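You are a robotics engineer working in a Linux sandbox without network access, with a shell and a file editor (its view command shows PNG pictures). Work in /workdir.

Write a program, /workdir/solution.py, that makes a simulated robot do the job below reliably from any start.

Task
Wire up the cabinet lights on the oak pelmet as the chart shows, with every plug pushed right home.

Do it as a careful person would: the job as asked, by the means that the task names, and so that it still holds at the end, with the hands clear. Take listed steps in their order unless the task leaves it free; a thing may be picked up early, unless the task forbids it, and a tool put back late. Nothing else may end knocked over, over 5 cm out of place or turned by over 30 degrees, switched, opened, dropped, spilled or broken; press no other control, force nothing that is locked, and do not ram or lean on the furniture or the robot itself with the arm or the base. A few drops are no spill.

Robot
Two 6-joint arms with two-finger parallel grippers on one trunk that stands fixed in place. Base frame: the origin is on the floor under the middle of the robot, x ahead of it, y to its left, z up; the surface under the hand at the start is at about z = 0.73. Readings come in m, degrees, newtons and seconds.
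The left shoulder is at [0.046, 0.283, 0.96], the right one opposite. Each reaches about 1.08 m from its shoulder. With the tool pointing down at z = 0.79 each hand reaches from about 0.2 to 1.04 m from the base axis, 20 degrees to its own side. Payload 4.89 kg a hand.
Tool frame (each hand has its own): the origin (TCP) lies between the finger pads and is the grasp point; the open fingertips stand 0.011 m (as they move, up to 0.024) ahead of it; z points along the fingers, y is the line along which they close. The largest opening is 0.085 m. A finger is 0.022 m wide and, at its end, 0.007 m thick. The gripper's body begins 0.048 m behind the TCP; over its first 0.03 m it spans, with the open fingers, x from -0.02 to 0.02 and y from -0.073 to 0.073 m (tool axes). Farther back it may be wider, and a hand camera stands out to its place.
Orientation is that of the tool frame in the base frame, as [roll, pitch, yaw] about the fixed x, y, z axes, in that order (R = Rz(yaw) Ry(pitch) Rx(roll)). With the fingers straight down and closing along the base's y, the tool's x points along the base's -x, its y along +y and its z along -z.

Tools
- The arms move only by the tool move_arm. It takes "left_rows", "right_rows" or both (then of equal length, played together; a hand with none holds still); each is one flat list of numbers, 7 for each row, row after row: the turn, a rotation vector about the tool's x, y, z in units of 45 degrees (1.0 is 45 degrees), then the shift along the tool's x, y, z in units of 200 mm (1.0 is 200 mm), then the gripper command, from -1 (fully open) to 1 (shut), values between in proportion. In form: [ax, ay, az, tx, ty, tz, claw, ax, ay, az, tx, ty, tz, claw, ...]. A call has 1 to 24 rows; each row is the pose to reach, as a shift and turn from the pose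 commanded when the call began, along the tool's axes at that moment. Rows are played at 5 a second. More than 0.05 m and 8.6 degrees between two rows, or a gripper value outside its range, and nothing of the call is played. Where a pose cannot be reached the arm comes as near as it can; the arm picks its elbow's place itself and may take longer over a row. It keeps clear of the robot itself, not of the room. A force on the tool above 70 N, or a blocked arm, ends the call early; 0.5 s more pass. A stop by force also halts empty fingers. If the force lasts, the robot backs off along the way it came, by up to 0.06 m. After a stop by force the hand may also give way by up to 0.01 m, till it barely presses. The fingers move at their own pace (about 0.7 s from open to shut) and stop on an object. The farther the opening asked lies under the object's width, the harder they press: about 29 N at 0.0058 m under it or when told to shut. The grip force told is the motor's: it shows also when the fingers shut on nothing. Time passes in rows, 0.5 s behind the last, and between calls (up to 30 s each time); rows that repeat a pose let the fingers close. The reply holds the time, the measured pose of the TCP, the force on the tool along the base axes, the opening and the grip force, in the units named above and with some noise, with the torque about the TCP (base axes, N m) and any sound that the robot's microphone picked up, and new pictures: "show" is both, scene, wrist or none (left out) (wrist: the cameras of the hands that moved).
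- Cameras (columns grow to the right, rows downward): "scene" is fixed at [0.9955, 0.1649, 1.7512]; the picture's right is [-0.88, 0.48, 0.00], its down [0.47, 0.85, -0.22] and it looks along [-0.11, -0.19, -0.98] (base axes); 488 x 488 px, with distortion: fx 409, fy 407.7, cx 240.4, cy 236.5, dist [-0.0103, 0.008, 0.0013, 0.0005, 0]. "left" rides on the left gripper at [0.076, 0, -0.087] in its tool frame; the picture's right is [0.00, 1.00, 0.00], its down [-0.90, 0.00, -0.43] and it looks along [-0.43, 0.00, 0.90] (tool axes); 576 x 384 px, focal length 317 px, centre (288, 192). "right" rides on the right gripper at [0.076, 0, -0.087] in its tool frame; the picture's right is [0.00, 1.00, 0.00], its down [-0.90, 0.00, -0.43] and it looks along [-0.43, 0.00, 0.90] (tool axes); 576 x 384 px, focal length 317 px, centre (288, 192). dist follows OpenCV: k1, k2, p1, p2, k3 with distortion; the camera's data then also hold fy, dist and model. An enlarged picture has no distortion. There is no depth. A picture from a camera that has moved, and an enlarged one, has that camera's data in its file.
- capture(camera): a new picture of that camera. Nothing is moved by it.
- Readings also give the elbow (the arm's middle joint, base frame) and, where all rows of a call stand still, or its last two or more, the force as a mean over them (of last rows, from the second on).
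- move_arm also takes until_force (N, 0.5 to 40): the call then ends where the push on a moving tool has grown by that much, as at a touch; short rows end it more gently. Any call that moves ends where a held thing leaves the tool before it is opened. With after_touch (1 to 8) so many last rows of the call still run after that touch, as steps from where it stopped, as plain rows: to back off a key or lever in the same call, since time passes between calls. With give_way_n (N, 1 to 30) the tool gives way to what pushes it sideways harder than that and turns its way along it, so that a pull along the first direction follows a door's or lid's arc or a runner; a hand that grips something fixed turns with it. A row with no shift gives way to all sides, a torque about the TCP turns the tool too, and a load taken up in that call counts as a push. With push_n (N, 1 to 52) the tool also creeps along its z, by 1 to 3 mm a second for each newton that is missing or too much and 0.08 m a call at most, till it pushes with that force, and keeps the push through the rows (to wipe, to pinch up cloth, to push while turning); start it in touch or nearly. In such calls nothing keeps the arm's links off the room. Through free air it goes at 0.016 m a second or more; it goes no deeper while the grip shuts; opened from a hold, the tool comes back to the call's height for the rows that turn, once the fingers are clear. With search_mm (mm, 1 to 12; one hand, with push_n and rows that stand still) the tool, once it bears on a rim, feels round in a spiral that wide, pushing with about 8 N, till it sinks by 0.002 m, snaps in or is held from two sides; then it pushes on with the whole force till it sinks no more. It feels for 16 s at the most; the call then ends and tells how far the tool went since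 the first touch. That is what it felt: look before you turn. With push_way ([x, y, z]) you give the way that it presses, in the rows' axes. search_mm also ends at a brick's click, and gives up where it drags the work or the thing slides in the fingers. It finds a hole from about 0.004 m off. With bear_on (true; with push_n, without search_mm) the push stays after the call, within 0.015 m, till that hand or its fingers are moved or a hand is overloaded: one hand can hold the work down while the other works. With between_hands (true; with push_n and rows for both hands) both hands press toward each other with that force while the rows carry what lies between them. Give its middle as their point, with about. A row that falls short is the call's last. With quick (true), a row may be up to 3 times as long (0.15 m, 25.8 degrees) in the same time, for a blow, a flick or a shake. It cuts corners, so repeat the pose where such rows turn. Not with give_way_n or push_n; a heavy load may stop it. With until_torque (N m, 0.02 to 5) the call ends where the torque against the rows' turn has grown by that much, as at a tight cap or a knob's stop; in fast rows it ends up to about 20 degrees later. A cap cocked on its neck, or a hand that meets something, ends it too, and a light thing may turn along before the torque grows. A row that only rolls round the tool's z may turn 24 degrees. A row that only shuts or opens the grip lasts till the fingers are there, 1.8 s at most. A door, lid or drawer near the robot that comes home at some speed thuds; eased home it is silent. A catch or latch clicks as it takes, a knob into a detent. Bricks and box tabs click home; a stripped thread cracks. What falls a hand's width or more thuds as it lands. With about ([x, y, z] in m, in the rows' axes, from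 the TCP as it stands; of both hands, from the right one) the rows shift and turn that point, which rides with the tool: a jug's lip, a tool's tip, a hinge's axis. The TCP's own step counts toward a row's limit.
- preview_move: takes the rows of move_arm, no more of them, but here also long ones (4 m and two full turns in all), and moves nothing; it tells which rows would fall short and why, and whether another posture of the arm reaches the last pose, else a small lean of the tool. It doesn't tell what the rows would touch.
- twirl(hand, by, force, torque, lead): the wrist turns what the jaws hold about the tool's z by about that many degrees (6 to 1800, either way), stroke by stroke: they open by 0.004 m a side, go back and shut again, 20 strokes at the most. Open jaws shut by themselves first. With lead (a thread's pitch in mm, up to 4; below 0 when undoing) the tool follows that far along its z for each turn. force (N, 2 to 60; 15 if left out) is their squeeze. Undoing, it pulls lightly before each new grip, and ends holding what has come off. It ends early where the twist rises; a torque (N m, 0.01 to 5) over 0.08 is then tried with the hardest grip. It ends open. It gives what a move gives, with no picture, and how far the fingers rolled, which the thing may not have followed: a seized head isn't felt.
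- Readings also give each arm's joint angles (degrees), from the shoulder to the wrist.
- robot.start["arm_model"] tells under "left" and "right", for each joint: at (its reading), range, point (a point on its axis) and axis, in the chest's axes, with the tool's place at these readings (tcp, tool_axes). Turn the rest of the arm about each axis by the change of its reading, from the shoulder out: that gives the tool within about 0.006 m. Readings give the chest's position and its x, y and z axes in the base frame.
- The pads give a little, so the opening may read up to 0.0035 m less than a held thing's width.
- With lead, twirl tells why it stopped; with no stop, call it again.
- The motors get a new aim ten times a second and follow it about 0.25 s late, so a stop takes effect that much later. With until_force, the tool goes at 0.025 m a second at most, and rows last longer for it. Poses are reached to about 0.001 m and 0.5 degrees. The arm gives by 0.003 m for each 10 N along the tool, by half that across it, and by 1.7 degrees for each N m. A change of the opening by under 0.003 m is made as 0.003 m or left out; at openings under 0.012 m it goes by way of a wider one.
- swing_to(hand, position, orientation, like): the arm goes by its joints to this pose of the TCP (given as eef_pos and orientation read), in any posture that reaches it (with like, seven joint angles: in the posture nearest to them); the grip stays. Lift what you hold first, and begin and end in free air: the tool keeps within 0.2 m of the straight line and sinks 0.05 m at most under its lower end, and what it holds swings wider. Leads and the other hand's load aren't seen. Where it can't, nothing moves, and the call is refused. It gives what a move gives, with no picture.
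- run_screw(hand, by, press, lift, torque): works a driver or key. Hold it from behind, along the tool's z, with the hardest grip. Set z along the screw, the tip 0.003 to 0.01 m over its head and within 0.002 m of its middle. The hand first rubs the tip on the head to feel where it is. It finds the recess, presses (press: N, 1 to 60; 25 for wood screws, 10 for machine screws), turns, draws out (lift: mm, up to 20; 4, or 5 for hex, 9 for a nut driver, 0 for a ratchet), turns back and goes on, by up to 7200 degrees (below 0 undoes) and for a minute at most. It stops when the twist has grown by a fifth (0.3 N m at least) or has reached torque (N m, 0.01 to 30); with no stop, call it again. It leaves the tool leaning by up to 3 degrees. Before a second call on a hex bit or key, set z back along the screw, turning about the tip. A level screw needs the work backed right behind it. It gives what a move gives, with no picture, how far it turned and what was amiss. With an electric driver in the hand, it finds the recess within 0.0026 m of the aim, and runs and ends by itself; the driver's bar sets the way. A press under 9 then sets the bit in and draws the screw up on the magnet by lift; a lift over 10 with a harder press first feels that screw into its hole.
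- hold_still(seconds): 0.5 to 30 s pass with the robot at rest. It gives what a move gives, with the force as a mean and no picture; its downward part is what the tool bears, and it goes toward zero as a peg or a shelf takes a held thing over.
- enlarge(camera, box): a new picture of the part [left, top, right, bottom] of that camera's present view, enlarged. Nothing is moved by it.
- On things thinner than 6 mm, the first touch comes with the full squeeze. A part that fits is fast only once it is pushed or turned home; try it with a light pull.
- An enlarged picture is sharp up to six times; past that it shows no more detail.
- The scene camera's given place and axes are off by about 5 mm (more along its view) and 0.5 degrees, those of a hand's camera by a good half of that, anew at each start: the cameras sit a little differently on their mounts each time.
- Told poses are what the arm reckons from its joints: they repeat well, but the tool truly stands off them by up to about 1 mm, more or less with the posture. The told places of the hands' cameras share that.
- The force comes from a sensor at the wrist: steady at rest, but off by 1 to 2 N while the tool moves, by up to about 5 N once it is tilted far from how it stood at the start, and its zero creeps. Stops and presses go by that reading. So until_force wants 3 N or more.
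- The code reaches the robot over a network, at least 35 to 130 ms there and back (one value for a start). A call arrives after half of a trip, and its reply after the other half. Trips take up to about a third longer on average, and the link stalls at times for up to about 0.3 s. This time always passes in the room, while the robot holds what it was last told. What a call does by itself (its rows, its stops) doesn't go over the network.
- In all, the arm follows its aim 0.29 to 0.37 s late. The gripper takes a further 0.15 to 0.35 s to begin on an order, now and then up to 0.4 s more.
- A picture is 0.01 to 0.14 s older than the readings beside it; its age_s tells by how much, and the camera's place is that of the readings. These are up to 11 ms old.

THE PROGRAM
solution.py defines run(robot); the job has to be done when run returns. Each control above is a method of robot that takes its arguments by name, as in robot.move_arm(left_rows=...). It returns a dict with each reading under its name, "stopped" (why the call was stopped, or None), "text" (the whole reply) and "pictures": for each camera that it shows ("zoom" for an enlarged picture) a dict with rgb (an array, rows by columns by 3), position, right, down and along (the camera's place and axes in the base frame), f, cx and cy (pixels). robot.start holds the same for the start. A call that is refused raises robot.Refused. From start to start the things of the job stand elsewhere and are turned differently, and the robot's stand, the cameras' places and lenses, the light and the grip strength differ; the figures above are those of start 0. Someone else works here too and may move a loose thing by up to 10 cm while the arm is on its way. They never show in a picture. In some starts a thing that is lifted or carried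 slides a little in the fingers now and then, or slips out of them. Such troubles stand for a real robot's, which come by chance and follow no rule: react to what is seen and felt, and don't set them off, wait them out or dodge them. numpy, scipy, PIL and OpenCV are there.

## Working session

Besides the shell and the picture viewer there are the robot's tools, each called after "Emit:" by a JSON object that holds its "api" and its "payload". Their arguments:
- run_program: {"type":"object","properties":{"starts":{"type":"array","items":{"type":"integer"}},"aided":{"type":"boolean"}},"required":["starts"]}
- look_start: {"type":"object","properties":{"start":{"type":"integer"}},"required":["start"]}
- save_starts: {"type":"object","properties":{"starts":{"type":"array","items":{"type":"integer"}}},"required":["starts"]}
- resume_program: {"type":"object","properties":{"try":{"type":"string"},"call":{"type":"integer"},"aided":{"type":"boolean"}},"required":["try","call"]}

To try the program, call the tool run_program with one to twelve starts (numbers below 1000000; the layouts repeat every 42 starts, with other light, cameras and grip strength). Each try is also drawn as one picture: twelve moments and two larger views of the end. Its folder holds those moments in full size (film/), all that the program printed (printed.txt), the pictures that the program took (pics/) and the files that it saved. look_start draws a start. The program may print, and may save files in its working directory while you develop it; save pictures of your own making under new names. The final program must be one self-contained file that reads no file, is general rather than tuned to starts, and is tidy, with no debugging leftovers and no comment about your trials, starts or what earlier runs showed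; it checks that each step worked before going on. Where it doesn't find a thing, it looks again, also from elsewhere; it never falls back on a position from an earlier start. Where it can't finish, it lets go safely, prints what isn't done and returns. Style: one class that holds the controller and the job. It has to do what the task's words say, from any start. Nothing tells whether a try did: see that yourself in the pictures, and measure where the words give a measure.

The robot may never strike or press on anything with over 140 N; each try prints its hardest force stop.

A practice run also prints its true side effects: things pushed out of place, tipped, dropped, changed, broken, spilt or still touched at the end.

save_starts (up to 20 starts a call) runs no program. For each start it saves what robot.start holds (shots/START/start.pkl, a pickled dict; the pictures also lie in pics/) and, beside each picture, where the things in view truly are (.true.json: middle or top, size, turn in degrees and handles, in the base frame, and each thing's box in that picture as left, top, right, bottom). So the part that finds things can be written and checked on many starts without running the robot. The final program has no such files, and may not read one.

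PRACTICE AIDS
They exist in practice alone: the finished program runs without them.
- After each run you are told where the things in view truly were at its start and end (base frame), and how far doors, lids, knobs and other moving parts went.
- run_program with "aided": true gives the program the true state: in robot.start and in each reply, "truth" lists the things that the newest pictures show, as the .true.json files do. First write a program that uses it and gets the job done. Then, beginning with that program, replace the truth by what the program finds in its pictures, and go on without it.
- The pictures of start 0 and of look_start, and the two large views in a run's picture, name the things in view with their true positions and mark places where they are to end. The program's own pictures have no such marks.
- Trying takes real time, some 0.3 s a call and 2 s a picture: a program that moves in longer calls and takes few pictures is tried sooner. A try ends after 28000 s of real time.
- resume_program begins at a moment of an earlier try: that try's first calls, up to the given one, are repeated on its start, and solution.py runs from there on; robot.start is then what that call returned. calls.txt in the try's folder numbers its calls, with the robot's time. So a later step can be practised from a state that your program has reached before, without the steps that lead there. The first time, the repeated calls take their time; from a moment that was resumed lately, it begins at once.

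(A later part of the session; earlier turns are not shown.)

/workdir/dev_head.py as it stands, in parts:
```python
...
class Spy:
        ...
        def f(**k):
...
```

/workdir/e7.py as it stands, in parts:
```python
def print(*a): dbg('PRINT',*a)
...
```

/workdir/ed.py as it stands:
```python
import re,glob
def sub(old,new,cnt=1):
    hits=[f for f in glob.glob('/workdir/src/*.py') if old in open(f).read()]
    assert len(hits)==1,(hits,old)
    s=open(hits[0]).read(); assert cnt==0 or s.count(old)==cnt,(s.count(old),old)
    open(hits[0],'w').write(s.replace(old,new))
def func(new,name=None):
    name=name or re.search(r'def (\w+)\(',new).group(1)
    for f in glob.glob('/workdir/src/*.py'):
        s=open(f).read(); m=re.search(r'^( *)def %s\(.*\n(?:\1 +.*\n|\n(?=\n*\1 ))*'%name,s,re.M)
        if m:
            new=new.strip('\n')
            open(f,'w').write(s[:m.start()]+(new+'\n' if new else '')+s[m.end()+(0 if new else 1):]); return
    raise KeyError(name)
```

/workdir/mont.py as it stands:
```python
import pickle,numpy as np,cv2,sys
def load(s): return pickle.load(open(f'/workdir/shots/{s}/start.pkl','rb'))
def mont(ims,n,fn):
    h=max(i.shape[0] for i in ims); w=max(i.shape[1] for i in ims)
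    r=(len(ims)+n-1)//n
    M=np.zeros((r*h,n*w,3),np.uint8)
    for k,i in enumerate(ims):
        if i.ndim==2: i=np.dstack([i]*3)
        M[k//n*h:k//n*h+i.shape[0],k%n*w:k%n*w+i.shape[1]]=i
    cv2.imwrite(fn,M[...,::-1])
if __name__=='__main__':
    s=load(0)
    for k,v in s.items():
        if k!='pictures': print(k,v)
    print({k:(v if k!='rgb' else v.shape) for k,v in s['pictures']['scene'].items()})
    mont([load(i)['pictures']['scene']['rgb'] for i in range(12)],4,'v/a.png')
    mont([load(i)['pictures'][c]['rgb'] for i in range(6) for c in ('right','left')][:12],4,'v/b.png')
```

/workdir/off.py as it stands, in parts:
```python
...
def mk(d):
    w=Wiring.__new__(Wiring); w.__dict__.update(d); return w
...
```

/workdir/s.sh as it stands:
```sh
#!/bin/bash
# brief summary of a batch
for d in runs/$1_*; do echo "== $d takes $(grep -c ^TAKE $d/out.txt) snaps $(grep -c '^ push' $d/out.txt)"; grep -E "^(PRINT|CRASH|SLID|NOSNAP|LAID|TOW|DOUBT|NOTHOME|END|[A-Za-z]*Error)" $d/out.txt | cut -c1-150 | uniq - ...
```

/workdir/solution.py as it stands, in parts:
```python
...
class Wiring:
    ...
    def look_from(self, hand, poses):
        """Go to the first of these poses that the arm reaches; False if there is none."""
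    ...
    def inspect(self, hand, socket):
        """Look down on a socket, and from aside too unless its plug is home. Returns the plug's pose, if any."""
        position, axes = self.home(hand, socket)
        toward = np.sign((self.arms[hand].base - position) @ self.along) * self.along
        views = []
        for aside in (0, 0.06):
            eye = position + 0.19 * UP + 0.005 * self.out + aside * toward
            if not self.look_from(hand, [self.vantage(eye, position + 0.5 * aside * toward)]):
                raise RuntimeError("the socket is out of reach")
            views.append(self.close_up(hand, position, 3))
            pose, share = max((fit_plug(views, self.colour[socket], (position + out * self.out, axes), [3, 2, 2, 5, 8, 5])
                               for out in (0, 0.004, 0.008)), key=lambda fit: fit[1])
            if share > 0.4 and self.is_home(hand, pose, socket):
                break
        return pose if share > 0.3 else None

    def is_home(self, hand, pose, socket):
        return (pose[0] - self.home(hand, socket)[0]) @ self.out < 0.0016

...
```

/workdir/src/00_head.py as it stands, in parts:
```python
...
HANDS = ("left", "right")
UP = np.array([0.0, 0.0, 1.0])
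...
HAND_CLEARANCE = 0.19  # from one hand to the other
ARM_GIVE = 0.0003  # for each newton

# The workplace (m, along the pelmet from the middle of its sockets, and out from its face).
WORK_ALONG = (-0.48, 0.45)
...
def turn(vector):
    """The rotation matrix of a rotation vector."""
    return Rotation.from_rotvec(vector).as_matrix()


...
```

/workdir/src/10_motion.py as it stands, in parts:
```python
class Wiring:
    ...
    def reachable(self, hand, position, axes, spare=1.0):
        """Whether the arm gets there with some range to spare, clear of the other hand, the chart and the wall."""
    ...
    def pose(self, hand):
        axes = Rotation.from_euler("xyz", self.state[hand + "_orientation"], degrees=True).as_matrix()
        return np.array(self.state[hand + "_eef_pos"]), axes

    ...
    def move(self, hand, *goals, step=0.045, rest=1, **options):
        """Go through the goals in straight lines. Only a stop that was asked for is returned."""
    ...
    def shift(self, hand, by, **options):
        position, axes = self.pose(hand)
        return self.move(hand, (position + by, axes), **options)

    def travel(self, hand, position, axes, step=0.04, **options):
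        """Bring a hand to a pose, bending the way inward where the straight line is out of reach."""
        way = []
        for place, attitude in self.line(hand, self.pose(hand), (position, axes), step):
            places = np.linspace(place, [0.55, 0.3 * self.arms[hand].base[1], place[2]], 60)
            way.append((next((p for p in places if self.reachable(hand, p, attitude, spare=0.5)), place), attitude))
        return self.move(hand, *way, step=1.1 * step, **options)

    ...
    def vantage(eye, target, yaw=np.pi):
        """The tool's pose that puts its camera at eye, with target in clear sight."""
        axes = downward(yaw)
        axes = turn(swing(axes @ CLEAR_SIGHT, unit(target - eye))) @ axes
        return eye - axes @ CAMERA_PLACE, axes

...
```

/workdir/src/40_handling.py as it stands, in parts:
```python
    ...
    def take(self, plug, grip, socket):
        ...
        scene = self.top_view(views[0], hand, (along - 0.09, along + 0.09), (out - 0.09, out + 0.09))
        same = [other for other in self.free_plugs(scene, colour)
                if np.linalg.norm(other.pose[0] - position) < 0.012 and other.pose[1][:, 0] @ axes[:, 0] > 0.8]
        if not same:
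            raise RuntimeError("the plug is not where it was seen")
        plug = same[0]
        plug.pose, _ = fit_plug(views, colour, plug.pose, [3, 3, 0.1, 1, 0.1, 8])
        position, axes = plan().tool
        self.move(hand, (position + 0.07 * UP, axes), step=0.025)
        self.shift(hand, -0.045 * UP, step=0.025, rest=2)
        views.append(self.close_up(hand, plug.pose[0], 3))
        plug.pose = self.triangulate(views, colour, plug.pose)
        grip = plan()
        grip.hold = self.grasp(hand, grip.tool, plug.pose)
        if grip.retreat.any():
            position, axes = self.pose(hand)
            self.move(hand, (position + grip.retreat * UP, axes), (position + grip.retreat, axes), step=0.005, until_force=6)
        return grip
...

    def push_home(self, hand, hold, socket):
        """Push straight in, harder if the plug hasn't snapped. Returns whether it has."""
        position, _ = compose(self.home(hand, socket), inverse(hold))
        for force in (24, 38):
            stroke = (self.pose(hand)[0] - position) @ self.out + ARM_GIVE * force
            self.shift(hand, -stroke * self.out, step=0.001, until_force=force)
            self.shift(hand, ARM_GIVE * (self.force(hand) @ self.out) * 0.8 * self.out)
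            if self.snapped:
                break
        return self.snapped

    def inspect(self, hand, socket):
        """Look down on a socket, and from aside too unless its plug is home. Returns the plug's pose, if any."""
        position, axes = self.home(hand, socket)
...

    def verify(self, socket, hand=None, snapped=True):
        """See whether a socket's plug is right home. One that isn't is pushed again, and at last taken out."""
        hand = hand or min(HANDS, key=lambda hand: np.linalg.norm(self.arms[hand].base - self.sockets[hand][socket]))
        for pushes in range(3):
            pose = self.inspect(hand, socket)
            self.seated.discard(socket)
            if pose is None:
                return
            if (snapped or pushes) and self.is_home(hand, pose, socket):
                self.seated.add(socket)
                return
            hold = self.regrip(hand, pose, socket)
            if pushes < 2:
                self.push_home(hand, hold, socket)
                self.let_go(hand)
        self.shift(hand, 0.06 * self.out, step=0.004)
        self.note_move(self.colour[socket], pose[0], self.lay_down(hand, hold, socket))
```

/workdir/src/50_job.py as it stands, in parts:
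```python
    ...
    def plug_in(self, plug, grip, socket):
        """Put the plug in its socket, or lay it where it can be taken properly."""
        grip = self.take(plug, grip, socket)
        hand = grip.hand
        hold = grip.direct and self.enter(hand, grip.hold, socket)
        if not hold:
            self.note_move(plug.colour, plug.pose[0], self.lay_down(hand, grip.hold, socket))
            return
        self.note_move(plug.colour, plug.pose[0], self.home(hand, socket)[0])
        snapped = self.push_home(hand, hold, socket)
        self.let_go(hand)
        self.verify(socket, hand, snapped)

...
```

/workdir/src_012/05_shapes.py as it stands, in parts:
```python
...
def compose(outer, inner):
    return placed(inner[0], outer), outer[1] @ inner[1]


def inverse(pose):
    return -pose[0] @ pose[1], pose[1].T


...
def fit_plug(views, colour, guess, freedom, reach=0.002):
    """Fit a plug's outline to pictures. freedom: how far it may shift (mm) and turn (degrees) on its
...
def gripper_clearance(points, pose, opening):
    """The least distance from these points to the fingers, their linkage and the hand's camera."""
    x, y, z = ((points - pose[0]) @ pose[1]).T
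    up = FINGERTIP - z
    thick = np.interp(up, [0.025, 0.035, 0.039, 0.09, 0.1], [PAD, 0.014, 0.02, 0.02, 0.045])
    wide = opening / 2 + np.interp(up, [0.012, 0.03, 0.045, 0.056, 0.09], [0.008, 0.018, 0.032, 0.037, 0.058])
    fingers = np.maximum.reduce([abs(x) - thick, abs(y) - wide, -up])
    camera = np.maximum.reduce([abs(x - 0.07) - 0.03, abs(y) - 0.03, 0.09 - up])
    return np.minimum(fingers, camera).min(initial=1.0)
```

View /workdir/v/a.png

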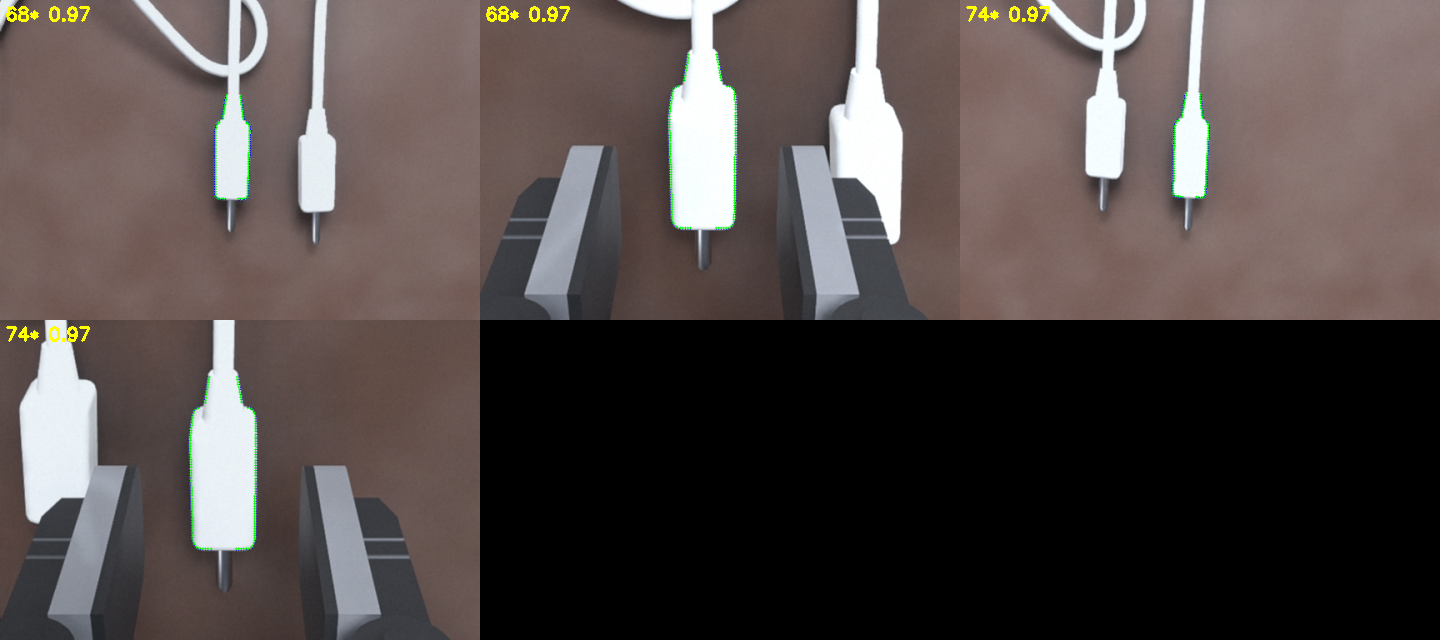

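```bash
cd /workdir && cat > t2.py <<'E'
from off import *
R={}
for run in ('013_start1','013_start2','013_start4','013_start36'):
    K,d=pickle.load(open(f'runs/{run}/log.pkl','rb')); w=mk(d)
    F=[k for k in K if k[0]=='fit' and list(k[4][0])==[3,2,2,5,8,5]][::3]
    for _,views,c,g,a,k,r in F:
        if len(views)>1: continue
        for fr in ([3,2,2,5,8,5],[3,2,.5,2,1,3],[3,2,.3,1,.5,3]):
            p,s=max((fit_plug(views,c,(g[0]+o*w.out,g[1]),fr) for o in (0,.004,.008)),key=lambda f:f[1])
            R.setdefault(str(fr),[]).append(((p[0]-g[0])@w.out*1e3,s))
for k,v in R.items():
    v=np.array(v); print(k,np.sort(v[:,0]).round(1)[[0,1,2,10,20,40,60,70,-8,-7,-6,-5,-4,-3,-2,-1]],np.sort(v[:,1]).round(2)[:6])
E
python3 t2.py; python3 - <<'E'
from ed import *
sub("np.interp(up, [0.012, 0.03, 0.045, 0.056, 0.09], [0.008, 0.018, 0.032, 0.037, 0.058])","np.interp(up, [0.004, 0.006, 0.03, 0.045, 0.056, 0.09], [0.008, 0.0135, 0.018, 0.032, 0.037, 0.058])")
sub("        self.move(hand, (position + 0.07 * UP, axes), step=0.025)\n","        self.travel(hand, position + 0.07 * UP, axes, step=0.025)\n")
sub("ARM_GIVE = 0.0003  # for each newton\n","ARM_GIVE = 0.0003  # for each newton\nWRIST_GIVE = np.radians(1.7)  # for each newton metre\n")
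func('''
    def push_home(self, hand, hold, socket):
        """Push straight in, allowing for the arm's give; harder if the plug hasn't snapped. Returns whether it has."""
        home = self.home(hand, socket)
        offset = np.clip(compose(inverse(home), compose(self.pose(hand), hold))[0][1:], -0.0003, 0.0003)
        for force in (26, 38):
            aim = np.r_[ARM_GIVE * force, offset], turn([0, -WRIST_GIVE * force * hold[0][2], 0])
            self.move(hand, compose(compose(home, aim), inverse(hold)), step=0.001, until_force=force)
            self.shift(hand, ARM_GIVE * (self.force(hand) @ self.out) * 0.8 * self.out)
            if self.snapped:
                break
        return self.snapped
''')
sub('''    def verify(self, socket, hand=None, snapped=True):''','''    def verify(self, socket, snapped=True):''')
sub('''        hand = hand or min(HANDS, key=lambda hand: np.linalg.norm(self.arms[hand].base - self.sockets[hand][socket]))
''','''        hand = min(HANDS, key=lambda h: np.linalg.norm(self.arms[h].base - self.sockets[h][socket]) + 0.03 * (h in self.parked))
''')
sub("self.verify(socket, hand, snapped)","self.verify(socket, snapped)")
E
cat > t2.py <<'E'
from off import *
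for run in ('013_start1','013_start2','013_start4','013_start36'):
    K,d=pickle.load(open(f'runs/{run}/log.pkl','rb')); w=mk(d)
    for h in HANDS:
        o=[]
        for k in range(10):
            p,_=w.home(h,k); t=np.sign((w.arms[h].base-p)@w.along)*w.along
            ps=[w.vantage(p+.19*UP+.005*w.out+a*t,p+.5*a*t) for a in (0,.06)]
            o.append('%.2f%s'%(np.linalg.norm(w.arms[h].base-w.sockets[h][k]),''.join('-+'[int(w.reachable(h,*q,spare=1.5))] for q in ps)))
        print(run,h[0],*o)
E
python3 t2.py
```

```text
[3, 2, 2, 5, 8, 5] [-0.3 -0.3 -0.2  0.   0.2  0.4  0.7  0.9  1.2  1.2  1.3  1.3  2.7  3.6  4.1  4.8] [0.65 0.68 0.7  0.7  0.71 0.76]
[3, 2, 0.5, 2, 1, 3] [-1.4 -1.4 -1.3 -0.2  0.1  0.5  0.9  1.1  1.4  1.4  1.7  1.9  2.6  3.6  4.   4.6] [0.45 0.5  0.6  0.6  0.62 0.62]
[3, 2, 0.3, 1, 0.5, 3] [-1.4 -1.4 -1.3 -0.3  0.1  0.5  0.9  1.2  1.4  1.7  1.8  2.   2.5  3.5  3.9  4.6] [0.45 0.59 0.59 0.6  0.6  0.62]
013_start1 l 0.95-- 0.90-- 0.86-- 0.82-+ 0.79++ 0.76++ 0.73++ 0.68++ 0.64++ 0.60++
013_start1 r 0.55++ 0.56++ 0.57++ 0.59++ 0.60++ 0.63++ 0.65++ 0.69++ 0.74++ 0.79++
013_start2 l 0.87-- 0.82-+ 0.79++ 0.75++ 0.72++ 0.69++ 0.67++ 0.63++ 0.59++ 0.57++
013_start2 r 0.57++ 0.59++ 0.61++ 0.63++ 0.66++ 0.68++ 0.71++ 0.75++ 0.81-+ 0.87--
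013_start4 l 0.97-- 0.92-- 0.89-- 0.85-+ 0.83-+ 0.80++ 0.77++ 0.74++ 0.70++ 0.67++
013_start4 r 0.65++ 0.66++ 0.67++ 0.69++ 0.71++ 0.73++ 0.75++ 0.79++ 0.84-+ 0.90--
013_start36 l 0.72++ 0.74++ 0.75++ 0.77++ 0.79++ 0.81++ 0.84++ 0.88-+ 0.93-- 0.98--
013_start36 r 0.98-- 0.94-- 0.91-- 0.87-+ 0.85-+ 0.82++ 0.80++ 0.77++ 0.74++ 0.72++
```

```bash
cd /workdir && python3 - <<'E'
from ed import *
sub('''            eye = position + 0.19 * UP + 0.005 * self.out + aside * toward
            if not self.look_from(hand, [self.vantage(eye, position + 0.5 * aside * toward)]):
''','''            shifts = np.outer(aside + np.array([0, 0.02, 0.04]), toward)
            if not self.look_from(hand, [self.vantage(position + 0.19 * UP + by, position + by / 2) for by in shifts]):
''')
sub("@ self.out < 0.0016","@ self.out < 0.0017")
E
cat src/*.py dev_head.py e7.py > solution.py
```

```text
(no output)
```

Emit:
{"api": "run_program", "payload": {"starts": [131,134,135,136,137,138,139,140,141,142,143,146]}}

```text
start 131: the program ran to its end; ended at 579 s after 389 calls; force stops 0; side effects: none; picture: runs/014_start131/film.png
truly, at the start (base frame, m): red supply lead middle [0.783, -0.156, 0.733]; red supply plug middle [0.831, -0.074, 0.736], turned 80.0 degrees; red supply plug middle [0.791, -0.061, 0.736], turned 60.0 degrees; red supply lead middle [0.605, -0.165, 0.733]; red supply plug middle [0.645, -0.079, 0.736], turned 86.0 degrees; red supply plug middle [0.604, -0.07, 0.736], turned 65.0 degrees; white lamp lead middle [0.707, -0.059, 0.732]; white lamp plug middle [0.798, 0.041, 0.736], turned 66.0 degrees; white lamp plug middle [0.762, 0.064, 0.736], turned 56.0 degrees; white lamp lead middle [0.719, 0.341, 0.732]; white lamp plug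 middle [0.807, 0.239, 0.736], turned 128.0 degrees; white lamp plug middle [0.771, 0.217, 0.736], turned 123.0 degrees; white lamp lead middle [0.669, 0.202, 0.732]; white lamp plug middle [0.677, 0.068, 0.736], turned 91.0 degrees; white lamp plug middle [0.635, 0.072, 0.736], turned 86.0 degrees; oak oil bottle middle [0.737, -0.473, 0.783], turned 90.0 degrees
truly, at the end (base frame, m): red supply lead middle [0.67, -0.13, 0.746]; red supply plug middle [0.578, -0.098, 0.76], turned -19.0 degrees; red supply plug middle [0.578, -0.16, 0.76], turned -108.0 degrees; red supply lead middle [0.67, -0.027, 0.746]; red supply plug middle [0.578, 0.002, 0.76], turned -33.0 degrees; red supply plug middle [0.578, -0.052, 0.76], turned 177.0 degrees; white lamp lead middle [0.694, 0.164, 0.743]; white lamp plug middle [0.576, 0.282, 0.76], turned -77.0 degrees; white lamp plug middle [0.576, 0.046, 0.76], turned 34.0 degrees; white lamp lead middle [0.689, 0.226, 0.745]; white lamp plug middle [0.576, 0.09, 0.76], turned 118.0 degrees; white lamp plug middle [0.576, 0.361, 0.76], turned 122.0 degrees; white lamp lead middle [0.695, 0.207, 0.741]; white lamp plug middle [0.576, 0.134, 0.76], turned 121.0 degrees; white lamp plug middle [0.576, 0.203, 0.76], turned -159.0 degrees; wiring chart middle [0.322, 0.167, 0.863], turned 90.0 degrees

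start 134: the program ran to its end; ended at 597 s after 388 calls; force stops 0; side effects: none; picture: runs/014_start134/film.png
truly, at the start (base frame, m): red supply lead middle [0.848, -0.283, 0.733]; red supply plug middle [0.853, -0.188, 0.736], turned 108.0 degrees; red supply plug middle [0.812, -0.195, 0.736], turned 87.0 degrees; red supply lead middle [0.607, -0.242, 0.733]; red supply plug middle [0.667, -0.167, 0.736], turned 72.0 degrees; red supply plug middle [0.629, -0.149, 0.736], turned 51.0 degrees; white lamp lead middle [0.753, -0.117, 0.732]; white lamp plug middle [0.78, 0.015, 0.736], turned 96.0 degrees; white lamp plug middle [0.738, 0.017, 0.736], turned 86.0 degrees; white lamp lead middle [0.797, 0.219, 0.732]; white lamp plug middle [0.828, 0.088, 0.736], turned 101.0 degrees; white lamp plug middle [0.786, 0.085, 0.736], turned 96.0 degrees; white lamp lead middle [0.679, 0.16, 0.732]; white lamp plug middle [0.675, 0.025, 0.736], turned 86.0 degrees; white lamp plug middle [0.634, 0.033, 0.736], turned 81.0 degrees; wiring chart middle [0.324, -0.043, 0.863], turned 90.0 degrees
truly, at the end (base frame, m): red supply lead middle [0.67, -0.126, 0.746]; red supply plug middle [0.578, -0.098, 0.76], turned -81.0 degrees; red supply plug middle [0.578, -0.152, 0.76], turned 71.0 degrees; red supply lead middle [0.67, -0.229, 0.746]; red supply plug middle [0.578, -0.198, 0.76], turned -45.0 degrees; red supply plug middle [0.578, -0.26, 0.76], turned -52.0 degrees; white lamp lead middle [0.694, 0.063, 0.743]; white lamp plug middle [0.576, 0.182, 0.76], turned -15.0 degrees; white lamp plug middle [0.576, -0.054, 0.76], turned -61.0 degrees; white lamp lead middle [0.706, 0.06, 0.744]; white lamp plug middle [0.576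, 0.034, 0.76], turned -146.0 degrees; white lamp plug middle [0.576, 0.103, 0.76], turned -93.0 degrees; white lamp lead middle [0.688, 0.128, 0.742]; white lamp plug middle [0.576, -0.01, 0.76], turned 124.0 degrees; white lamp plug middle [0.576, 0.261, 0.76], turned -146.0 degrees; wiring chart middle [0.324, -0.043, 0.863], turned 90.0 degrees

start 135: the program ran to its end; ended at 610 s after 383 calls; force stops 0; side effects: none; picture: runs/014_start135/film.png
truly, at the start (base frame, m): red supply lead middle [0.758, -0.258, 0.733]; red supply plug middle [0.818, -0.184, 0.736], turned 71.0 degrees; red supply plug middle [0.78, -0.166, 0.736], turned 50.0 degrees; red supply lead middle [0.618, -0.285, 0.733]; red supply plug middle [0.633, -0.19, 0.736], turned 102.0 degrees; red supply plug middle [0.591, -0.193, 0.736], turned 81.0 degrees; white lamp lead middle [0.741, -0.074, 0.732]; white lamp plug middle [0.805, 0.044, 0.736], turned 79.0 degrees; white lamp plug middle [0.766, 0.058, 0.736], turned 69.0 degrees; white lamp lead middle [0.82, 0.288, 0.732]; white lamp plug middle [0.78, 0.16, 0.736], turned 70.0 degrees; white lamp plug middle [0.742, 0.178, 0.736], turned 65.0 degrees; white lamp lead middle [0.609, 0.245, 0.732]; white lamp plug middle [0.661, 0.122, 0.736], turned 102.0 degrees; white lamp plug middle [0.621, 0.11, 0.736], turned 93.0 degrees; wiring chart middle [0.335, 0.021, 0.863], turned 92.0 degrees
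truly, at the end (base frame, m): red supply lead middle [0.67, -0.23, 0.746]; red supply plug middle [0.578, -0.198, 0.76], turned 14.0 degrees; red supply plug middle [0.578, -0.26, 0.76], turned -7.0 degrees; red supply lead middle [0.67, -0.125, 0.746]; red supply plug middle [0.578, -0.098, 0.76], turned -54.0 degrees; red supply plug middle [0.578, -0.152, 0.76], turned -176.0 degrees; white lamp lead middle [0.665, -0.001, 0.749]; white lamp plug middle [0.576, 0.103, 0.76], turned 26.0 degrees; white lamp plug middle [0.576, 0.034, 0.76], turned 8.0 degrees; white lamp lead middle [0.622, 0.094, 0.778]; white lamp plug middle [0.576, -0.01, 0.76], turned 148.0 degrees; white lamp plug middle [0.576, 0.261, 0.76], turned -169.0 degrees; white lamp lead middle [0.687, 0.078, 0.741]; white lamp plug middle [0.576, -0.054, 0.76], turned 90.0 degrees; white lamp plug middle [0.576, 0.182, 0.76], turned 118.0 degrees; wiring chart middle [0.335, 0.021, 0.863], turned 92.0 degrees

start 136: the program ran to its end; ended at 216 s after 249 calls; force stops 0; side effects: none; picture: runs/014_start136/film.png
truly, at the start (base frame, m): red supply lead middle [0.775, -0.287, 0.733]; red supply plug middle [0.747, -0.196, 0.736], turned 129.0 degrees; red supply plug middle [0.711, -0.217, 0.736], turned -60.0 degrees; red supply lead middle [0.698, -0.154, 0.733]; red supply plug middle [0.735, -0.063, 0.736], turned -132.0 degrees; red supply plug middle [0.693, -0.066, 0.736], turned 63.0 degrees; white lamp lead middle [0.836, -0.098, 0.732]; white lamp plug middle [0.782, 0.025, 0.736], turned 131.0 degrees; white lamp plug middle [0.747, 0.002, 0.736], turned 121.0 degrees; white lamp lead middle [0.672, 0.332, 0.732]; white lamp plug middle [0.693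, 0.199, 0.736], turned 96.0 degrees; white lamp plug middle [0.651, 0.199, 0.736], turned 92.0 degrees; white lamp lead middle [0.636, 0.08, 0.732]; white lamp plug middle [0.645, -0.055, 0.736], turned 91.0 degrees; white lamp plug middle [0.604, -0.051, 0.736], turned 86.0 degrees; oak oil bottle middle [0.737, -0.573, 0.783], turned 90.0 degrees
truly, at the end (base frame, m): red supply lead middle [0.775, -0.287, 0.733]; red supply plug middle [0.747, -0.196, 0.736], turned 129.0 degrees; red supply plug middle [0.711, -0.217, 0.736], turned -60.0 degrees; red supply lead middle [0.698, -0.154, 0.733]; red supply plug middle [0.735, -0.063, 0.736], turned -132.0 degrees; red supply plug middle [0.693, -0.066, 0.736], turned 63.0 degrees; white lamp lead middle [0.836, -0.098, 0.732]; white lamp plug middle [0.782, 0.025, 0.736], turned 131.0 degrees; white lamp plug middle [0.747, 0.002, 0.736], turned 121.0 degrees; white lamp lead middle [0.672, 0.332, 0.732]; white lamp plug middle [0.693, 0.199, 0.736], turned 96.0 degrees; white lamp plug middle [0.651, 0.199, 0.736], turned 92.0 degrees; white lamp lead middle [0.636, 0.08, 0.732]; white lamp plug middle [0.645, -0.055, 0.736], turned 91.0 degrees; white lamp plug middle [0.604, -0.051, 0.736], turned 86.0 degrees; wiring chart middle [0.325, 0.015, 0.863], turned 87.0 degrees

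start 137: the program ran to its end; ended at 780 s after 500 calls; force stops 0; side effects: none; picture: runs/014_start137/film.png
truly, at the start (base frame, m): red supply lead middle [0.723, -0.35, 0.733]; red supply plug middle [0.69, -0.261, 0.736], turned 131.0 degrees; red supply plug middle [0.655, -0.284, 0.736], turned 110.0 degrees; red supply lead middle [0.63, -0.145, 0.733]; red supply plug middle [0.664, -0.056, 0.736], turned 90.0 degrees; red supply plug middle [0.622, -0.051, 0.736], turned 69.0 degrees; white lamp lead middle [0.716, -0.058, 0.732]; white lamp plug middle [0.75, 0.068, 0.736], turned 72.0 degrees; white lamp plug middle [0.71, 0.079, 0.736], turned 69.0 degrees; white lamp lead middle [0.668, 0.476, 0.732]; white lamp plug middle [0.64, 0.345, 0.736], turned 70.0 degrees; white lamp plug middle [0.601, 0.36, 0.736], turned 70.0 degrees; white lamp lead middle [0.65, 0.291, 0.732]; white lamp plug middle [0.639, 0.165, 0.736], turned 80.0 degrees; white lamp plug middle [0.597, 0.164, 0.736], turned 111.0 degrees; oak oil bottle middle [0.737, -0.523, 0.783], turned 90.0 degrees
truly, at the end (base frame, m): red supply lead middle [0.664, -0.168, 0.747]; red supply plug middle [0.579, -0.148, 0.759], turned 1.0 degrees; red supply plug middle [0.579, -0.21, 0.76], turned -10.0 degrees; red supply lead middle [0.669, -0.081, 0.746]; red supply plug middle [0.578, -0.048, 0.76], turned 157.0 degrees; red supply plug middle [0.578, -0.102, 0.76], turned -5.0 degrees; white lamp lead middle [0.69, 0.108, 0.742]; white lamp plug middle [0.576, 0.232, 0.76], turned -89.0 degrees; white lamp plug middle [0.576, -0.004, 0.76], turned 90.0 degrees; white lamp lead middle [0.699, 0.147, 0.745]; white lamp plug middle [0.576,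 0.084, 0.76], turned 54.0 degrees; white lamp plug middle [0.576, 0.153, 0.76], turned -140.0 degrees; white lamp lead middle [0.672, 0.191, 0.746]; white lamp plug middle [0.576, 0.04, 0.76], turned 116.0 degrees; white lamp plug middle [0.576, 0.311, 0.76], turned 160.0 degrees; wiring chart middle [0.328, -0.013, 0.863], turned 89.0 degrees

start 138: the program ran to its end; ended at 742 s after 475 calls; force stops 0; side effects: none; picture: runs/014_start138/film.png
truly, at the start (base frame, m): red supply lead middle [0.62, -0.435, 0.733]; red supply plug middle [0.676, -0.358, 0.736], turned 74.0 degrees; red supply plug middle [0.638, -0.342, 0.736], turned 54.0 degrees; red supply lead middle [0.68, -0.197, 0.733]; red supply plug middle [0.732, -0.116, 0.736], turned 78.0 degrees; red supply plug middle [0.692, -0.102, 0.736], turned 57.0 degrees; white lamp lead middle [0.679, 0.06, 0.733]; white lamp plug middle [0.699, 0.192, 0.736], turned 95.0 degrees; white lamp plug middle [0.657, 0.193, 0.736], turned 120.0 degrees; white lamp lead middle [0.76, 0.215, 0.733]; white lamp plug middle [0.824, 0.097, 0.736], turned 74.0 degrees; white lamp plug middle [0.784, 0.082, 0.736], turned 112.0 degrees; white lamp lead middle [0.73, 0.106, 0.732]; white lamp plug middle [0.709, -0.027, 0.736], turned 167.0 degrees; white lamp plug middle [0.668, -0.013, 0.736], turned 131.0 degrees; oak oil bottle middle [0.787, -0.573, 0.783], turned 90.0 degrees
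truly, at the end (base frame, m): red supply lead middle [0.72, -0.229, 0.746]; red supply plug middle [0.628, -0.198, 0.76], turned 21.0 degrees; red supply plug middle [0.628, -0.26, 0.76], turned -28.0 degrees; red supply lead middle [0.72, -0.126, 0.746]; red supply plug middle [0.628, -0.098, 0.76], turned 79.0 degrees; red supply plug middle [0.628, -0.152, 0.76], turned -164.0 degrees; white lamp lead middle [0.694, 0.116, 0.75]; white lamp plug middle [0.626, 0.261, 0.76], turned 30.0 degrees; white lamp plug middle [0.626, -0.01, 0.76], turned -43.0 degrees; white lamp lead middle [0.757, 0.066, 0.743]; white lamp plug middle [0.626, 0.034, 0.76], turned 146.0 degrees; white lamp plug middle [0.626, 0.103, 0.76], turned 102.0 degrees; white lamp lead middle [0.731, 0.064, 0.741]; white lamp plug middle [0.626, -0.054, 0.76], turned 141.0 degrees; white lamp plug middle [0.627, 0.182, 0.76], turned 32.0 degrees; wiring chart middle [0.391, 0.016, 0.863], turned 89.0 degrees

start 139: the program ran to its end; ended at 732 s after 440 calls; force stops 0; side effects: none; picture: runs/014_start139/film.png
truly, at the start (base frame, m): red supply lead middle [0.566, -0.405, 0.733]; red supply plug middle [0.636, -0.341, 0.736], turned 63.0 degrees; red supply plug middle [0.602, -0.317, 0.736], turned 42.0 degrees; red supply lead middle [0.607, -0.145, 0.733]; red supply plug middle [0.66, -0.068, 0.736], turned 45.0 degrees; red supply plug middle [0.622, -0.05, 0.736], turned -72.0 degrees; white lamp lead middle [0.73, -0.01, 0.735]; white lamp plug middle [0.692, 0.106, 0.736], turned 90.0 degrees; white lamp plug middle [0.65, 0.1, 0.736], turned 112.0 degrees; white lamp lead middle [0.725, 0.271, 0.733]; white lamp plug middle [0.817, 0.173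, 0.736], turned 131.0 degrees; white lamp plug middle [0.782, 0.149, 0.736], turned 125.0 degrees; white lamp lead middle [0.712, 0.14, 0.733]; white lamp plug middle [0.693, 0.007, 0.736], turned -128.0 degrees; white lamp plug middle [0.653, 0.02, 0.736], turned -165.0 degrees; wiring chart middle [0.334, 0.01, 0.863], turned 89.0 degrees
truly, at the end (base frame, m): red supply lead middle [0.67, -0.229, 0.746]; red supply plug middle [0.578, -0.198, 0.76], turned -16.0 degrees; red supply plug middle [0.578, -0.26, 0.76], turned -121.0 degrees; red supply lead middle [0.67, -0.126, 0.746]; red supply plug middle [0.578, -0.098, 0.76], turned 88.0 degrees; red supply plug middle [0.578, -0.152, 0.76], turned -83.0 degrees; white lamp lead middle [0.683, 0.123, 0.746]; white lamp plug middle [0.576, 0.261, 0.76], turned -74.0 degrees; white lamp plug middle [0.576, -0.01, 0.76], turned 73.0 degrees; white lamp lead middle [0.667, 0.133, 0.744]; white lamp plug middle [0.576, 0.034, 0.76], turned 166.0 degrees; white lamp plug middle [0.576, 0.103, 0.76], turned -131.0 degrees; white lamp lead middle [0.685, 0.085, 0.744]; white lamp plug middle [0.576, -0.054, 0.76], turned 97.0 degrees; white lamp plug middle [0.576, 0.182, 0.76], turned -100.0 degrees; wiring chart middle [0.334, 0.01, 0.863], turned 89.0 degrees

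start 140: the program ran to its end; ended at 601 s after 380 calls; force stops 0; side effects: none; picture: runs/014_start140/film.png
truly, at the start (base frame, m): red supply lead middle [0.876, -0.267, 0.733]; red supply plug middle [0.894, -0.173, 0.736], turned 99.0 degrees; red supply plug middle [0.852, -0.175, 0.736], turned 78.0 degrees; red supply lead middle [0.721, -0.187, 0.733]; red supply plug middle [0.72, -0.091, 0.736], turned 111.0 degrees; red supply plug middle [0.679, -0.101, 0.736], turned 90.0 degrees; white lamp lead middle [0.779, -0.029, 0.732]; white lamp plug middle [0.796, 0.104, 0.736], turned 100.0 degrees; white lamp plug middle [0.754, 0.103, 0.736], turned 90.0 degrees; white lamp lead middle [0.835, 0.339, 0.732]; white lamp plug middle [0.788, 0.213, 0.736], turned 67.0 degrees; white lamp plug middle [0.751, 0.233, 0.736], turned 62.0 degrees; white lamp lead middle [0.718, 0.171, 0.732]; white lamp plug middle [0.739, 0.036, 0.736], turned 69.0 degrees; white lamp plug middle [0.698, 0.042, 0.736], turned 82.0 degrees; wiring chart middle [0.374, -0.004, 0.863], turned 91.0 degrees
truly, at the end (base frame, m): red supply lead middle [0.72, -0.23, 0.746]; red supply plug middle [0.628, -0.198, 0.76], turned 153.0 degrees; red supply plug middle [0.628, -0.26, 0.76], turned -147.0 degrees; red supply lead middle [0.72, -0.126, 0.746]; red supply plug middle [0.628, -0.098, 0.76], turned -151.0 degrees; red supply plug middle [0.628, -0.152, 0.76], turned -153.0 degrees; white lamp lead middle [0.744, 0.063, 0.743]; white lamp plug middle [0.626, 0.182, 0.76], turned -86.0 degrees; white lamp plug middle [0.626, -0.054, 0.76], turned 12.0 degrees; white lamp lead middle [0.739, 0.126, 0.746]; white lamp plug middle [0.626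, -0.01, 0.76], turned -21.0 degrees; white lamp plug middle [0.626, 0.261, 0.76], turned -101.0 degrees; white lamp lead middle [0.75, 0.101, 0.741]; white lamp plug middle [0.626, 0.034, 0.76], turned 138.0 degrees; white lamp plug middle [0.626, 0.103, 0.76], turned 158.0 degrees; wiring chart middle [0.374, -0.004, 0.863], turned 91.0 degrees

start 141: the program ran to its end; ended at 716 s after 419 calls; force stops 0; side effects: none; picture: runs/014_start141/film.png
truly, at the start (base frame, m): red supply lead middle [0.76, -0.295, 0.733]; red supply plug middle [0.772, -0.201, 0.736], turned -71.0 degrees; red supply plug middle [0.73, -0.205, 0.736], turned 90.0 degrees; red supply lead middle [0.62, -0.294, 0.733]; red supply plug middle [0.64, -0.201, 0.736], turned 98.0 degrees; red supply plug middle [0.598, -0.201, 0.736], turned 78.0 degrees; white lamp lead middle [0.719, -0.126, 0.732]; white lamp plug middle [0.653, -0.051, 0.736], turned -5.0 degrees; white lamp plug middle [0.614, -0.066, 0.736], turned 153.0 degrees; white lamp lead middle [0.804, 0.224, 0.732]; white lamp plug middle [0.822, 0.09, 0.736], turned 95.0 degrees; white lamp plug middle [0.779, 0.091, 0.736], turned 90.0 degrees; white lamp lead middle [0.631, 0.192, 0.732]; white lamp plug middle [0.668, 0.063, 0.736], turned 103.0 degrees; white lamp plug middle [0.627, 0.058, 0.736], turned 99.0 degrees; wiring chart middle [0.335, -0.02, 0.863], turned 91.0 degrees
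truly, at the end (base frame, m): red supply lead middle [0.67, -0.23, 0.746]; red supply plug middle [0.578, -0.198, 0.76], turned -173.0 degrees; red supply plug middle [0.578, -0.26, 0.759], turned -2.0 degrees; red supply lead middle [0.67, -0.125, 0.745]; red supply plug middle [0.578, -0.098, 0.76], turned 14.0 degrees; red supply plug middle [0.578, -0.152, 0.76], turned -140.0 degrees; white lamp lead middle [0.675, 0.084, 0.742]; white lamp plug middle [0.576, 0.182, 0.76], turned 78.0 degrees; white lamp plug middle [0.576, -0.054, 0.76], turned 9.0 degrees; white lamp lead middle [0.707, 0.079, 0.743]; white lamp plug middle [0.576, 0.034, 0.76], turned -143.0 degrees; white lamp plug middle [0.576, 0.103, 0.76], turned -129.0 degrees; white lamp lead middle [0.688, 0.128, 0.742]; white lamp plug middle [0.576, -0.01, 0.76], turned -171.0 degrees; white lamp plug middle [0.576, 0.261, 0.76], turned -99.0 degrees; wiring chart middle [0.335, -0.02, 0.863], turned 91.0 degrees

start 142: the program ran to its end; ended at 610 s after 404 calls; force stops 0; side effects: none; picture: runs/014_start142/film.png
truly, at the start (base frame, m): red supply lead middle [0.774, -0.232, 0.733]; red supply plug middle [0.844, -0.168, 0.736], turned 63.0 degrees; red supply plug middle [0.81, -0.144, 0.736], turned 42.0 degrees; red supply lead middle [0.665, -0.215, 0.735]; red supply plug middle [0.69, -0.122, 0.736], turned 98.0 degrees; red supply plug middle [0.65, -0.122, 0.736], turned 87.0 degrees; white lamp lead middle [0.685, -0.146, 0.732]; white lamp plug middle [0.757, -0.032, 0.736], turned 138.0 degrees; white lamp plug middle [0.718, -0.015, 0.736], turned 3.0 degrees; white lamp lead middle [0.853, 0.237, 0.732]; white lamp plug middle [0.802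, 0.112, 0.736], turned 65.0 degrees; white lamp plug middle [0.766, 0.134, 0.736], turned 61.0 degrees; white lamp lead middle [0.615, 0.135, 0.732]; white lamp plug middle [0.668, 0.011, 0.736], turned 110.0 degrees; white lamp plug middle [0.627, 0.001, 0.736], turned 105.0 degrees; wiring chart middle [0.318, -0.038, 0.863], turned 91.0 degrees
truly, at the end (base frame, m): red supply lead middle [0.67, -0.23, 0.746]; red supply plug middle [0.578, -0.198, 0.76], turned 169.0 degrees; red supply plug middle [0.578, -0.26, 0.76], turned 157.0 degrees; red supply lead middle [0.67, -0.126, 0.746]; red supply plug middle [0.578, -0.098, 0.76], turned 170.0 degrees; red supply plug middle [0.578, -0.152, 0.76], turned 59.0 degrees; white lamp lead middle [0.694, 0.062, 0.743]; white lamp plug middle [0.576, 0.182, 0.76], turned 159.0 degrees; white lamp plug middle [0.576, -0.054, 0.76], turned -24.0 degrees; white lamp lead middle [0.685, 0.119, 0.746]; white lamp plug middle [0.576, -0.01, 0.76], turned -161.0 degrees; white lamp plug middle [0.576, 0.261, 0.76], turned 29.0 degrees; white lamp lead middle [0.701, 0.096, 0.741]; white lamp plug middle [0.576, 0.034, 0.76], turned -130.0 degrees; white lamp plug middle [0.576, 0.103, 0.76], turned -167.0 degrees; wiring chart middle [0.318, -0.038, 0.863], turned 91.0 degrees

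start 143: the program ran to its end; ended at 650 s after 407 calls; force stops 0; side effects: none; picture: runs/014_start143/film.png
truly, at the start (base frame, m): red supply lead middle [0.513, 0.378, 0.733]; red supply plug middle [0.551, 0.291, 0.736], turned -46.0 degrees; red supply plug middle [0.585, 0.316, 0.736], turned -67.0 degrees; red supply lead middle [0.704, 0.212, 0.733]; red supply plug middle [0.659, 0.132, 0.736], turned -103.0 degrees; red supply plug middle [0.697, 0.114, 0.736], turned 111.0 degrees; white lamp lead middle [0.469, 0.115, 0.732]; white lamp plug middle [0.5, -0.016, 0.736], turned -59.0 degrees; white lamp plug middle [0.539, 0.0, 0.736], turned -69.0 degrees; white lamp lead middle [0.542, -0.329, 0.732]; white lamp plug middle [0.55, -0.195, 0.736], turned -97.0 degrees; white lamp plug middle [0.591, -0.204, 0.736], turned -101.0 degrees; white lamp lead middle [0.63, -0.092, 0.732]; white lamp plug middle [0.643, 0.042, 0.736], turned -99.0 degrees; white lamp plug middle [0.684, 0.032, 0.736], turned -103.0 degrees; oak oil bottle middle [0.563, 0.573, 0.783], turned -90.0 degrees
truly, at the end (base frame, m): red supply lead middle [0.63, 0.125, 0.747]; red supply plug middle [0.722, 0.098, 0.76], turned -168.0 degrees; red supply plug middle [0.722, 0.152, 0.761], turned -12.0 degrees; red supply lead middle [0.653, 0.2, 0.758]; red supply plug middle [0.722, 0.198, 0.76], turned 138.0 degrees; red supply plug middle [0.722, 0.26, 0.76], turned -89.0 degrees; white lamp lead middle [0.606, -0.063, 0.743]; white lamp plug middle [0.724, -0.182, 0.76], turned 63.0 degrees; white lamp plug middle [0.724, 0.054, 0.76], turned 151.0 degrees; white lamp lead middle [0.611, -0.126, 0.743]; white lamp plug middle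 [0.724, 0.01, 0.76], turned -1.0 degrees; white lamp plug middle [0.724, -0.261, 0.76], turned -8.0 degrees; white lamp lead middle [0.621, -0.115, 0.742]; white lamp plug middle [0.724, -0.034, 0.76], turned 49.0 degrees; white lamp plug middle [0.724, -0.103, 0.76], turned -40.0 degrees

start 146: the program ran to its end; ended at 904 s after 516 calls; force stops 0; side effects: none; picture: runs/014_start146/film.png
truly, at the start (base frame, m): red supply lead middle [0.809, -0.305, 0.733]; red supply plug middle [0.861, -0.225, 0.736], turned 77.0 degrees; red supply plug middle [0.822, -0.211, 0.736], turned 57.0 degrees; red supply lead middle [0.742, -0.177, 0.733]; red supply plug middle [0.739, -0.082, 0.736], turned 112.0 degrees; red supply plug middle [0.699, -0.092, 0.736], turned 91.0 degrees; white lamp lead middle [0.938, -0.137, 0.732]; white lamp plug middle [0.883, -0.014, 0.736], turned 132.0 degrees; white lamp plug middle [0.848, -0.037, 0.736], turned 122.0 degrees; white lamp lead middle [0.942, 0.274, 0.732]; white lamp plug middle [0.933, 0.14, 0.736], turned 83.0 degrees; white lamp plug middle [0.892, 0.15, 0.736], turned 78.0 degrees; white lamp lead middle [0.708, 0.116, 0.732]; white lamp plug middle [0.743, -0.014, 0.736], turned 102.0 degrees; white lamp plug middle [0.701, -0.018, 0.736], turned 98.0 degrees; wiring chart middle [0.415, -0.017, 0.863], turned 91.0 degrees
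truly, at the end (base frame, m): red supply lead middle [0.77, -0.231, 0.746]; red supply plug middle [0.678, -0.198, 0.76], turned 31.0 degrees; red supply plug middle [0.678, -0.26, 0.76], turned 151.0 degrees; red supply lead middle [0.707, -0.091, 0.753]; red supply plug middle [0.678, -0.151, 0.76], turned 89.0 degrees; red supply plug middle [0.68, -0.098, 0.761], turned 164.0 degrees; white lamp lead middle [0.794, 0.063, 0.744]; white lamp plug middle [0.676, 0.182, 0.76], turned 91.0 degrees; white lamp plug middle [0.676, -0.054, 0.76], turned -16.0 degrees; white lamp lead middle [0.788, 0.126, 0.745]; white lamp plug middle [0.676, -0.01, 0.76], turned -141.0 degrees; white lamp plug middle [0.676, 0.261, 0.76], turned -152.0 degrees; white lamp lead middle [0.796, 0.103, 0.741]; white lamp plug middle [0.676, 0.034, 0.76], turned 138.0 degrees; white lamp plug middle [0.676, 0.103, 0.76], turned -103.0 degrees; wiring chart middle [0.415, -0.017, 0.863], turned 91.0 degrees
```

```bash
cd /workdir && ./s.sh 014 | grep -vE "END|PRINT All" | sed 's/PRINT Trying again://; s/^ *1 //' | cut -c1-125
```

```text
== runs/014_start131 takes 10 snaps 10
     10 'heard': 'snap' 
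== runs/014_start134 takes 10 snaps 10
     10 'heard': 'snap' 
== runs/014_start135 takes 10 snaps 10
     10 'heard': 'snap' 
== runs/014_start136 takes 0 snaps 0
PRINT Not done, as the sockets were not found: sockets [1, 2, 3, 4, 5, 6, 7, 8, 9, 10], counted from the driver, have no plug

== runs/014_start137 takes 11 snaps 10
TOW right [-246.   94.] [-328.  194.] 1.8
 the cord is caught.
TOW right [-230.   73.] [-306.  192.] 3.1
 the fingers did not shut on the cord alone.
TOW right [-219.   88.] [-103.  136.] 2.8
TOW left [264. 105.] [254. 234.] 2.7
TOW right [-14. 129.] [-93. 243.] 2.9
SLID None 100
LAID [102. 120.]
     10 'heard': 'snap' 
== runs/014_start138 takes 12 snaps 10
TOW left [131.  85.] [137. 239.] 15.0
 the cord is caught.
LAID [ 40. 165.]
NOSNAP [-10.6  -0.3   2.8] [ 0.  -0.5  0.8] False [-0.6 -0.   3.7] [ 0.  -0.6  0.1] False
NOTHOME 5 [-9.4  1.1  2.8] [-2.1  6.5 -2.1] 87
 something is in the fingers' way.
TOW left [159.  74.] [260. 146.] 5.2
     10 'heard': 'snap' 
== runs/014_start139 takes 10 snaps 10
TOW left [204.  71.] [ 82. 118.] 2.1
 the cord is caught.
NOSNAP [-8.9  0.3  5. ] [ 0.1 -0.8 -0.7] False [-8.6 -0.   5.2] [0.3 0.7 0.1] False
NOTHOME 5 [-9.1  0.3  4.3] [ 0.8 10.9  0.2] 73
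NOSNAP [-4.8 -0.1  0.6] [-0.1  0.5  0. ] False [-4.6 -0.2  0.9] [0.2 1.1 0.3] False
NOTHOME 7 [-4.6  0.1  1.2] [1.7 3.6 0.6] 109
     10 'heard': 'snap' 
== runs/014_start140 takes 10 snaps 10
     10 'heard': 'snap' 
== runs/014_start141 takes 11 snaps 10
LAID [-195.  105.]
     10 'heard': 'snap' 
== runs/014_start142 takes 11 snaps 10
SLID None 72
LAID [230. 105.]
     10 'heard': 'snap' 
== runs/014_start143 takes 11 snaps 10
SLID None 96
 stopped in row 2 (left hand): the held thing left the tool; the commanded pose is now the measured one.
     10 'heard': 'snap' 
== runs/014_start146 takes 11 snaps 9
TOW left [164.  57.] [238. 186.] 5.6
TOW right [-165.   83.] [-163.  190.] 3.3
 the fingers did not shut on the plug alone.
NOSNAP [-4.3  1.1  2.7] [-0.8  0.9 -0.6] False [3.  0.7 2.7] [ 0.2 -1.3 -0. ] False
NOTHOME 3 [-3.   0.1  0.7] [-2.1  1.5 -0.7] 50
NOSNAP [-3.  -0.8  0.2] [ 0.   0.4 -0.1] False [0.  0.4 2. ] [-0.1 -0.4 -0. ] False
NOTHOME 3 [-3.3  0.3  1.2] [-1.6  3.  -1.2] 56
NOSNAP [-3.3 -1.1  0.3] [ 0.1  0.1 -0.2] False [-0.3 -0.1  2. ] [-0.1 -0.5 -0.1] False
TOW left [309. 262.] [345.  91.] 8.6
NOTHOME 3 [-3.2 -0.1  0.6] [-2.1  2.8 -0.5] 135
NOSNAP [-3.2 -0.9 -0.3] [ 0.1  0.2 -0. ] False [ 1.  -0.4  0.6] [-0.3 -0.3  0.1] False
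NOTHOME 3 [-3.1 -0.1  1.3] [-2.1  1.3 -0.3] 141
NOSNAP [-3.1 -1.   0.9] [-0.1  0.3  0.1] False [-0.1  0.2  0.7] [ 0.1 -0.6  0.3] False
      9 'heard': 'snap' 
```

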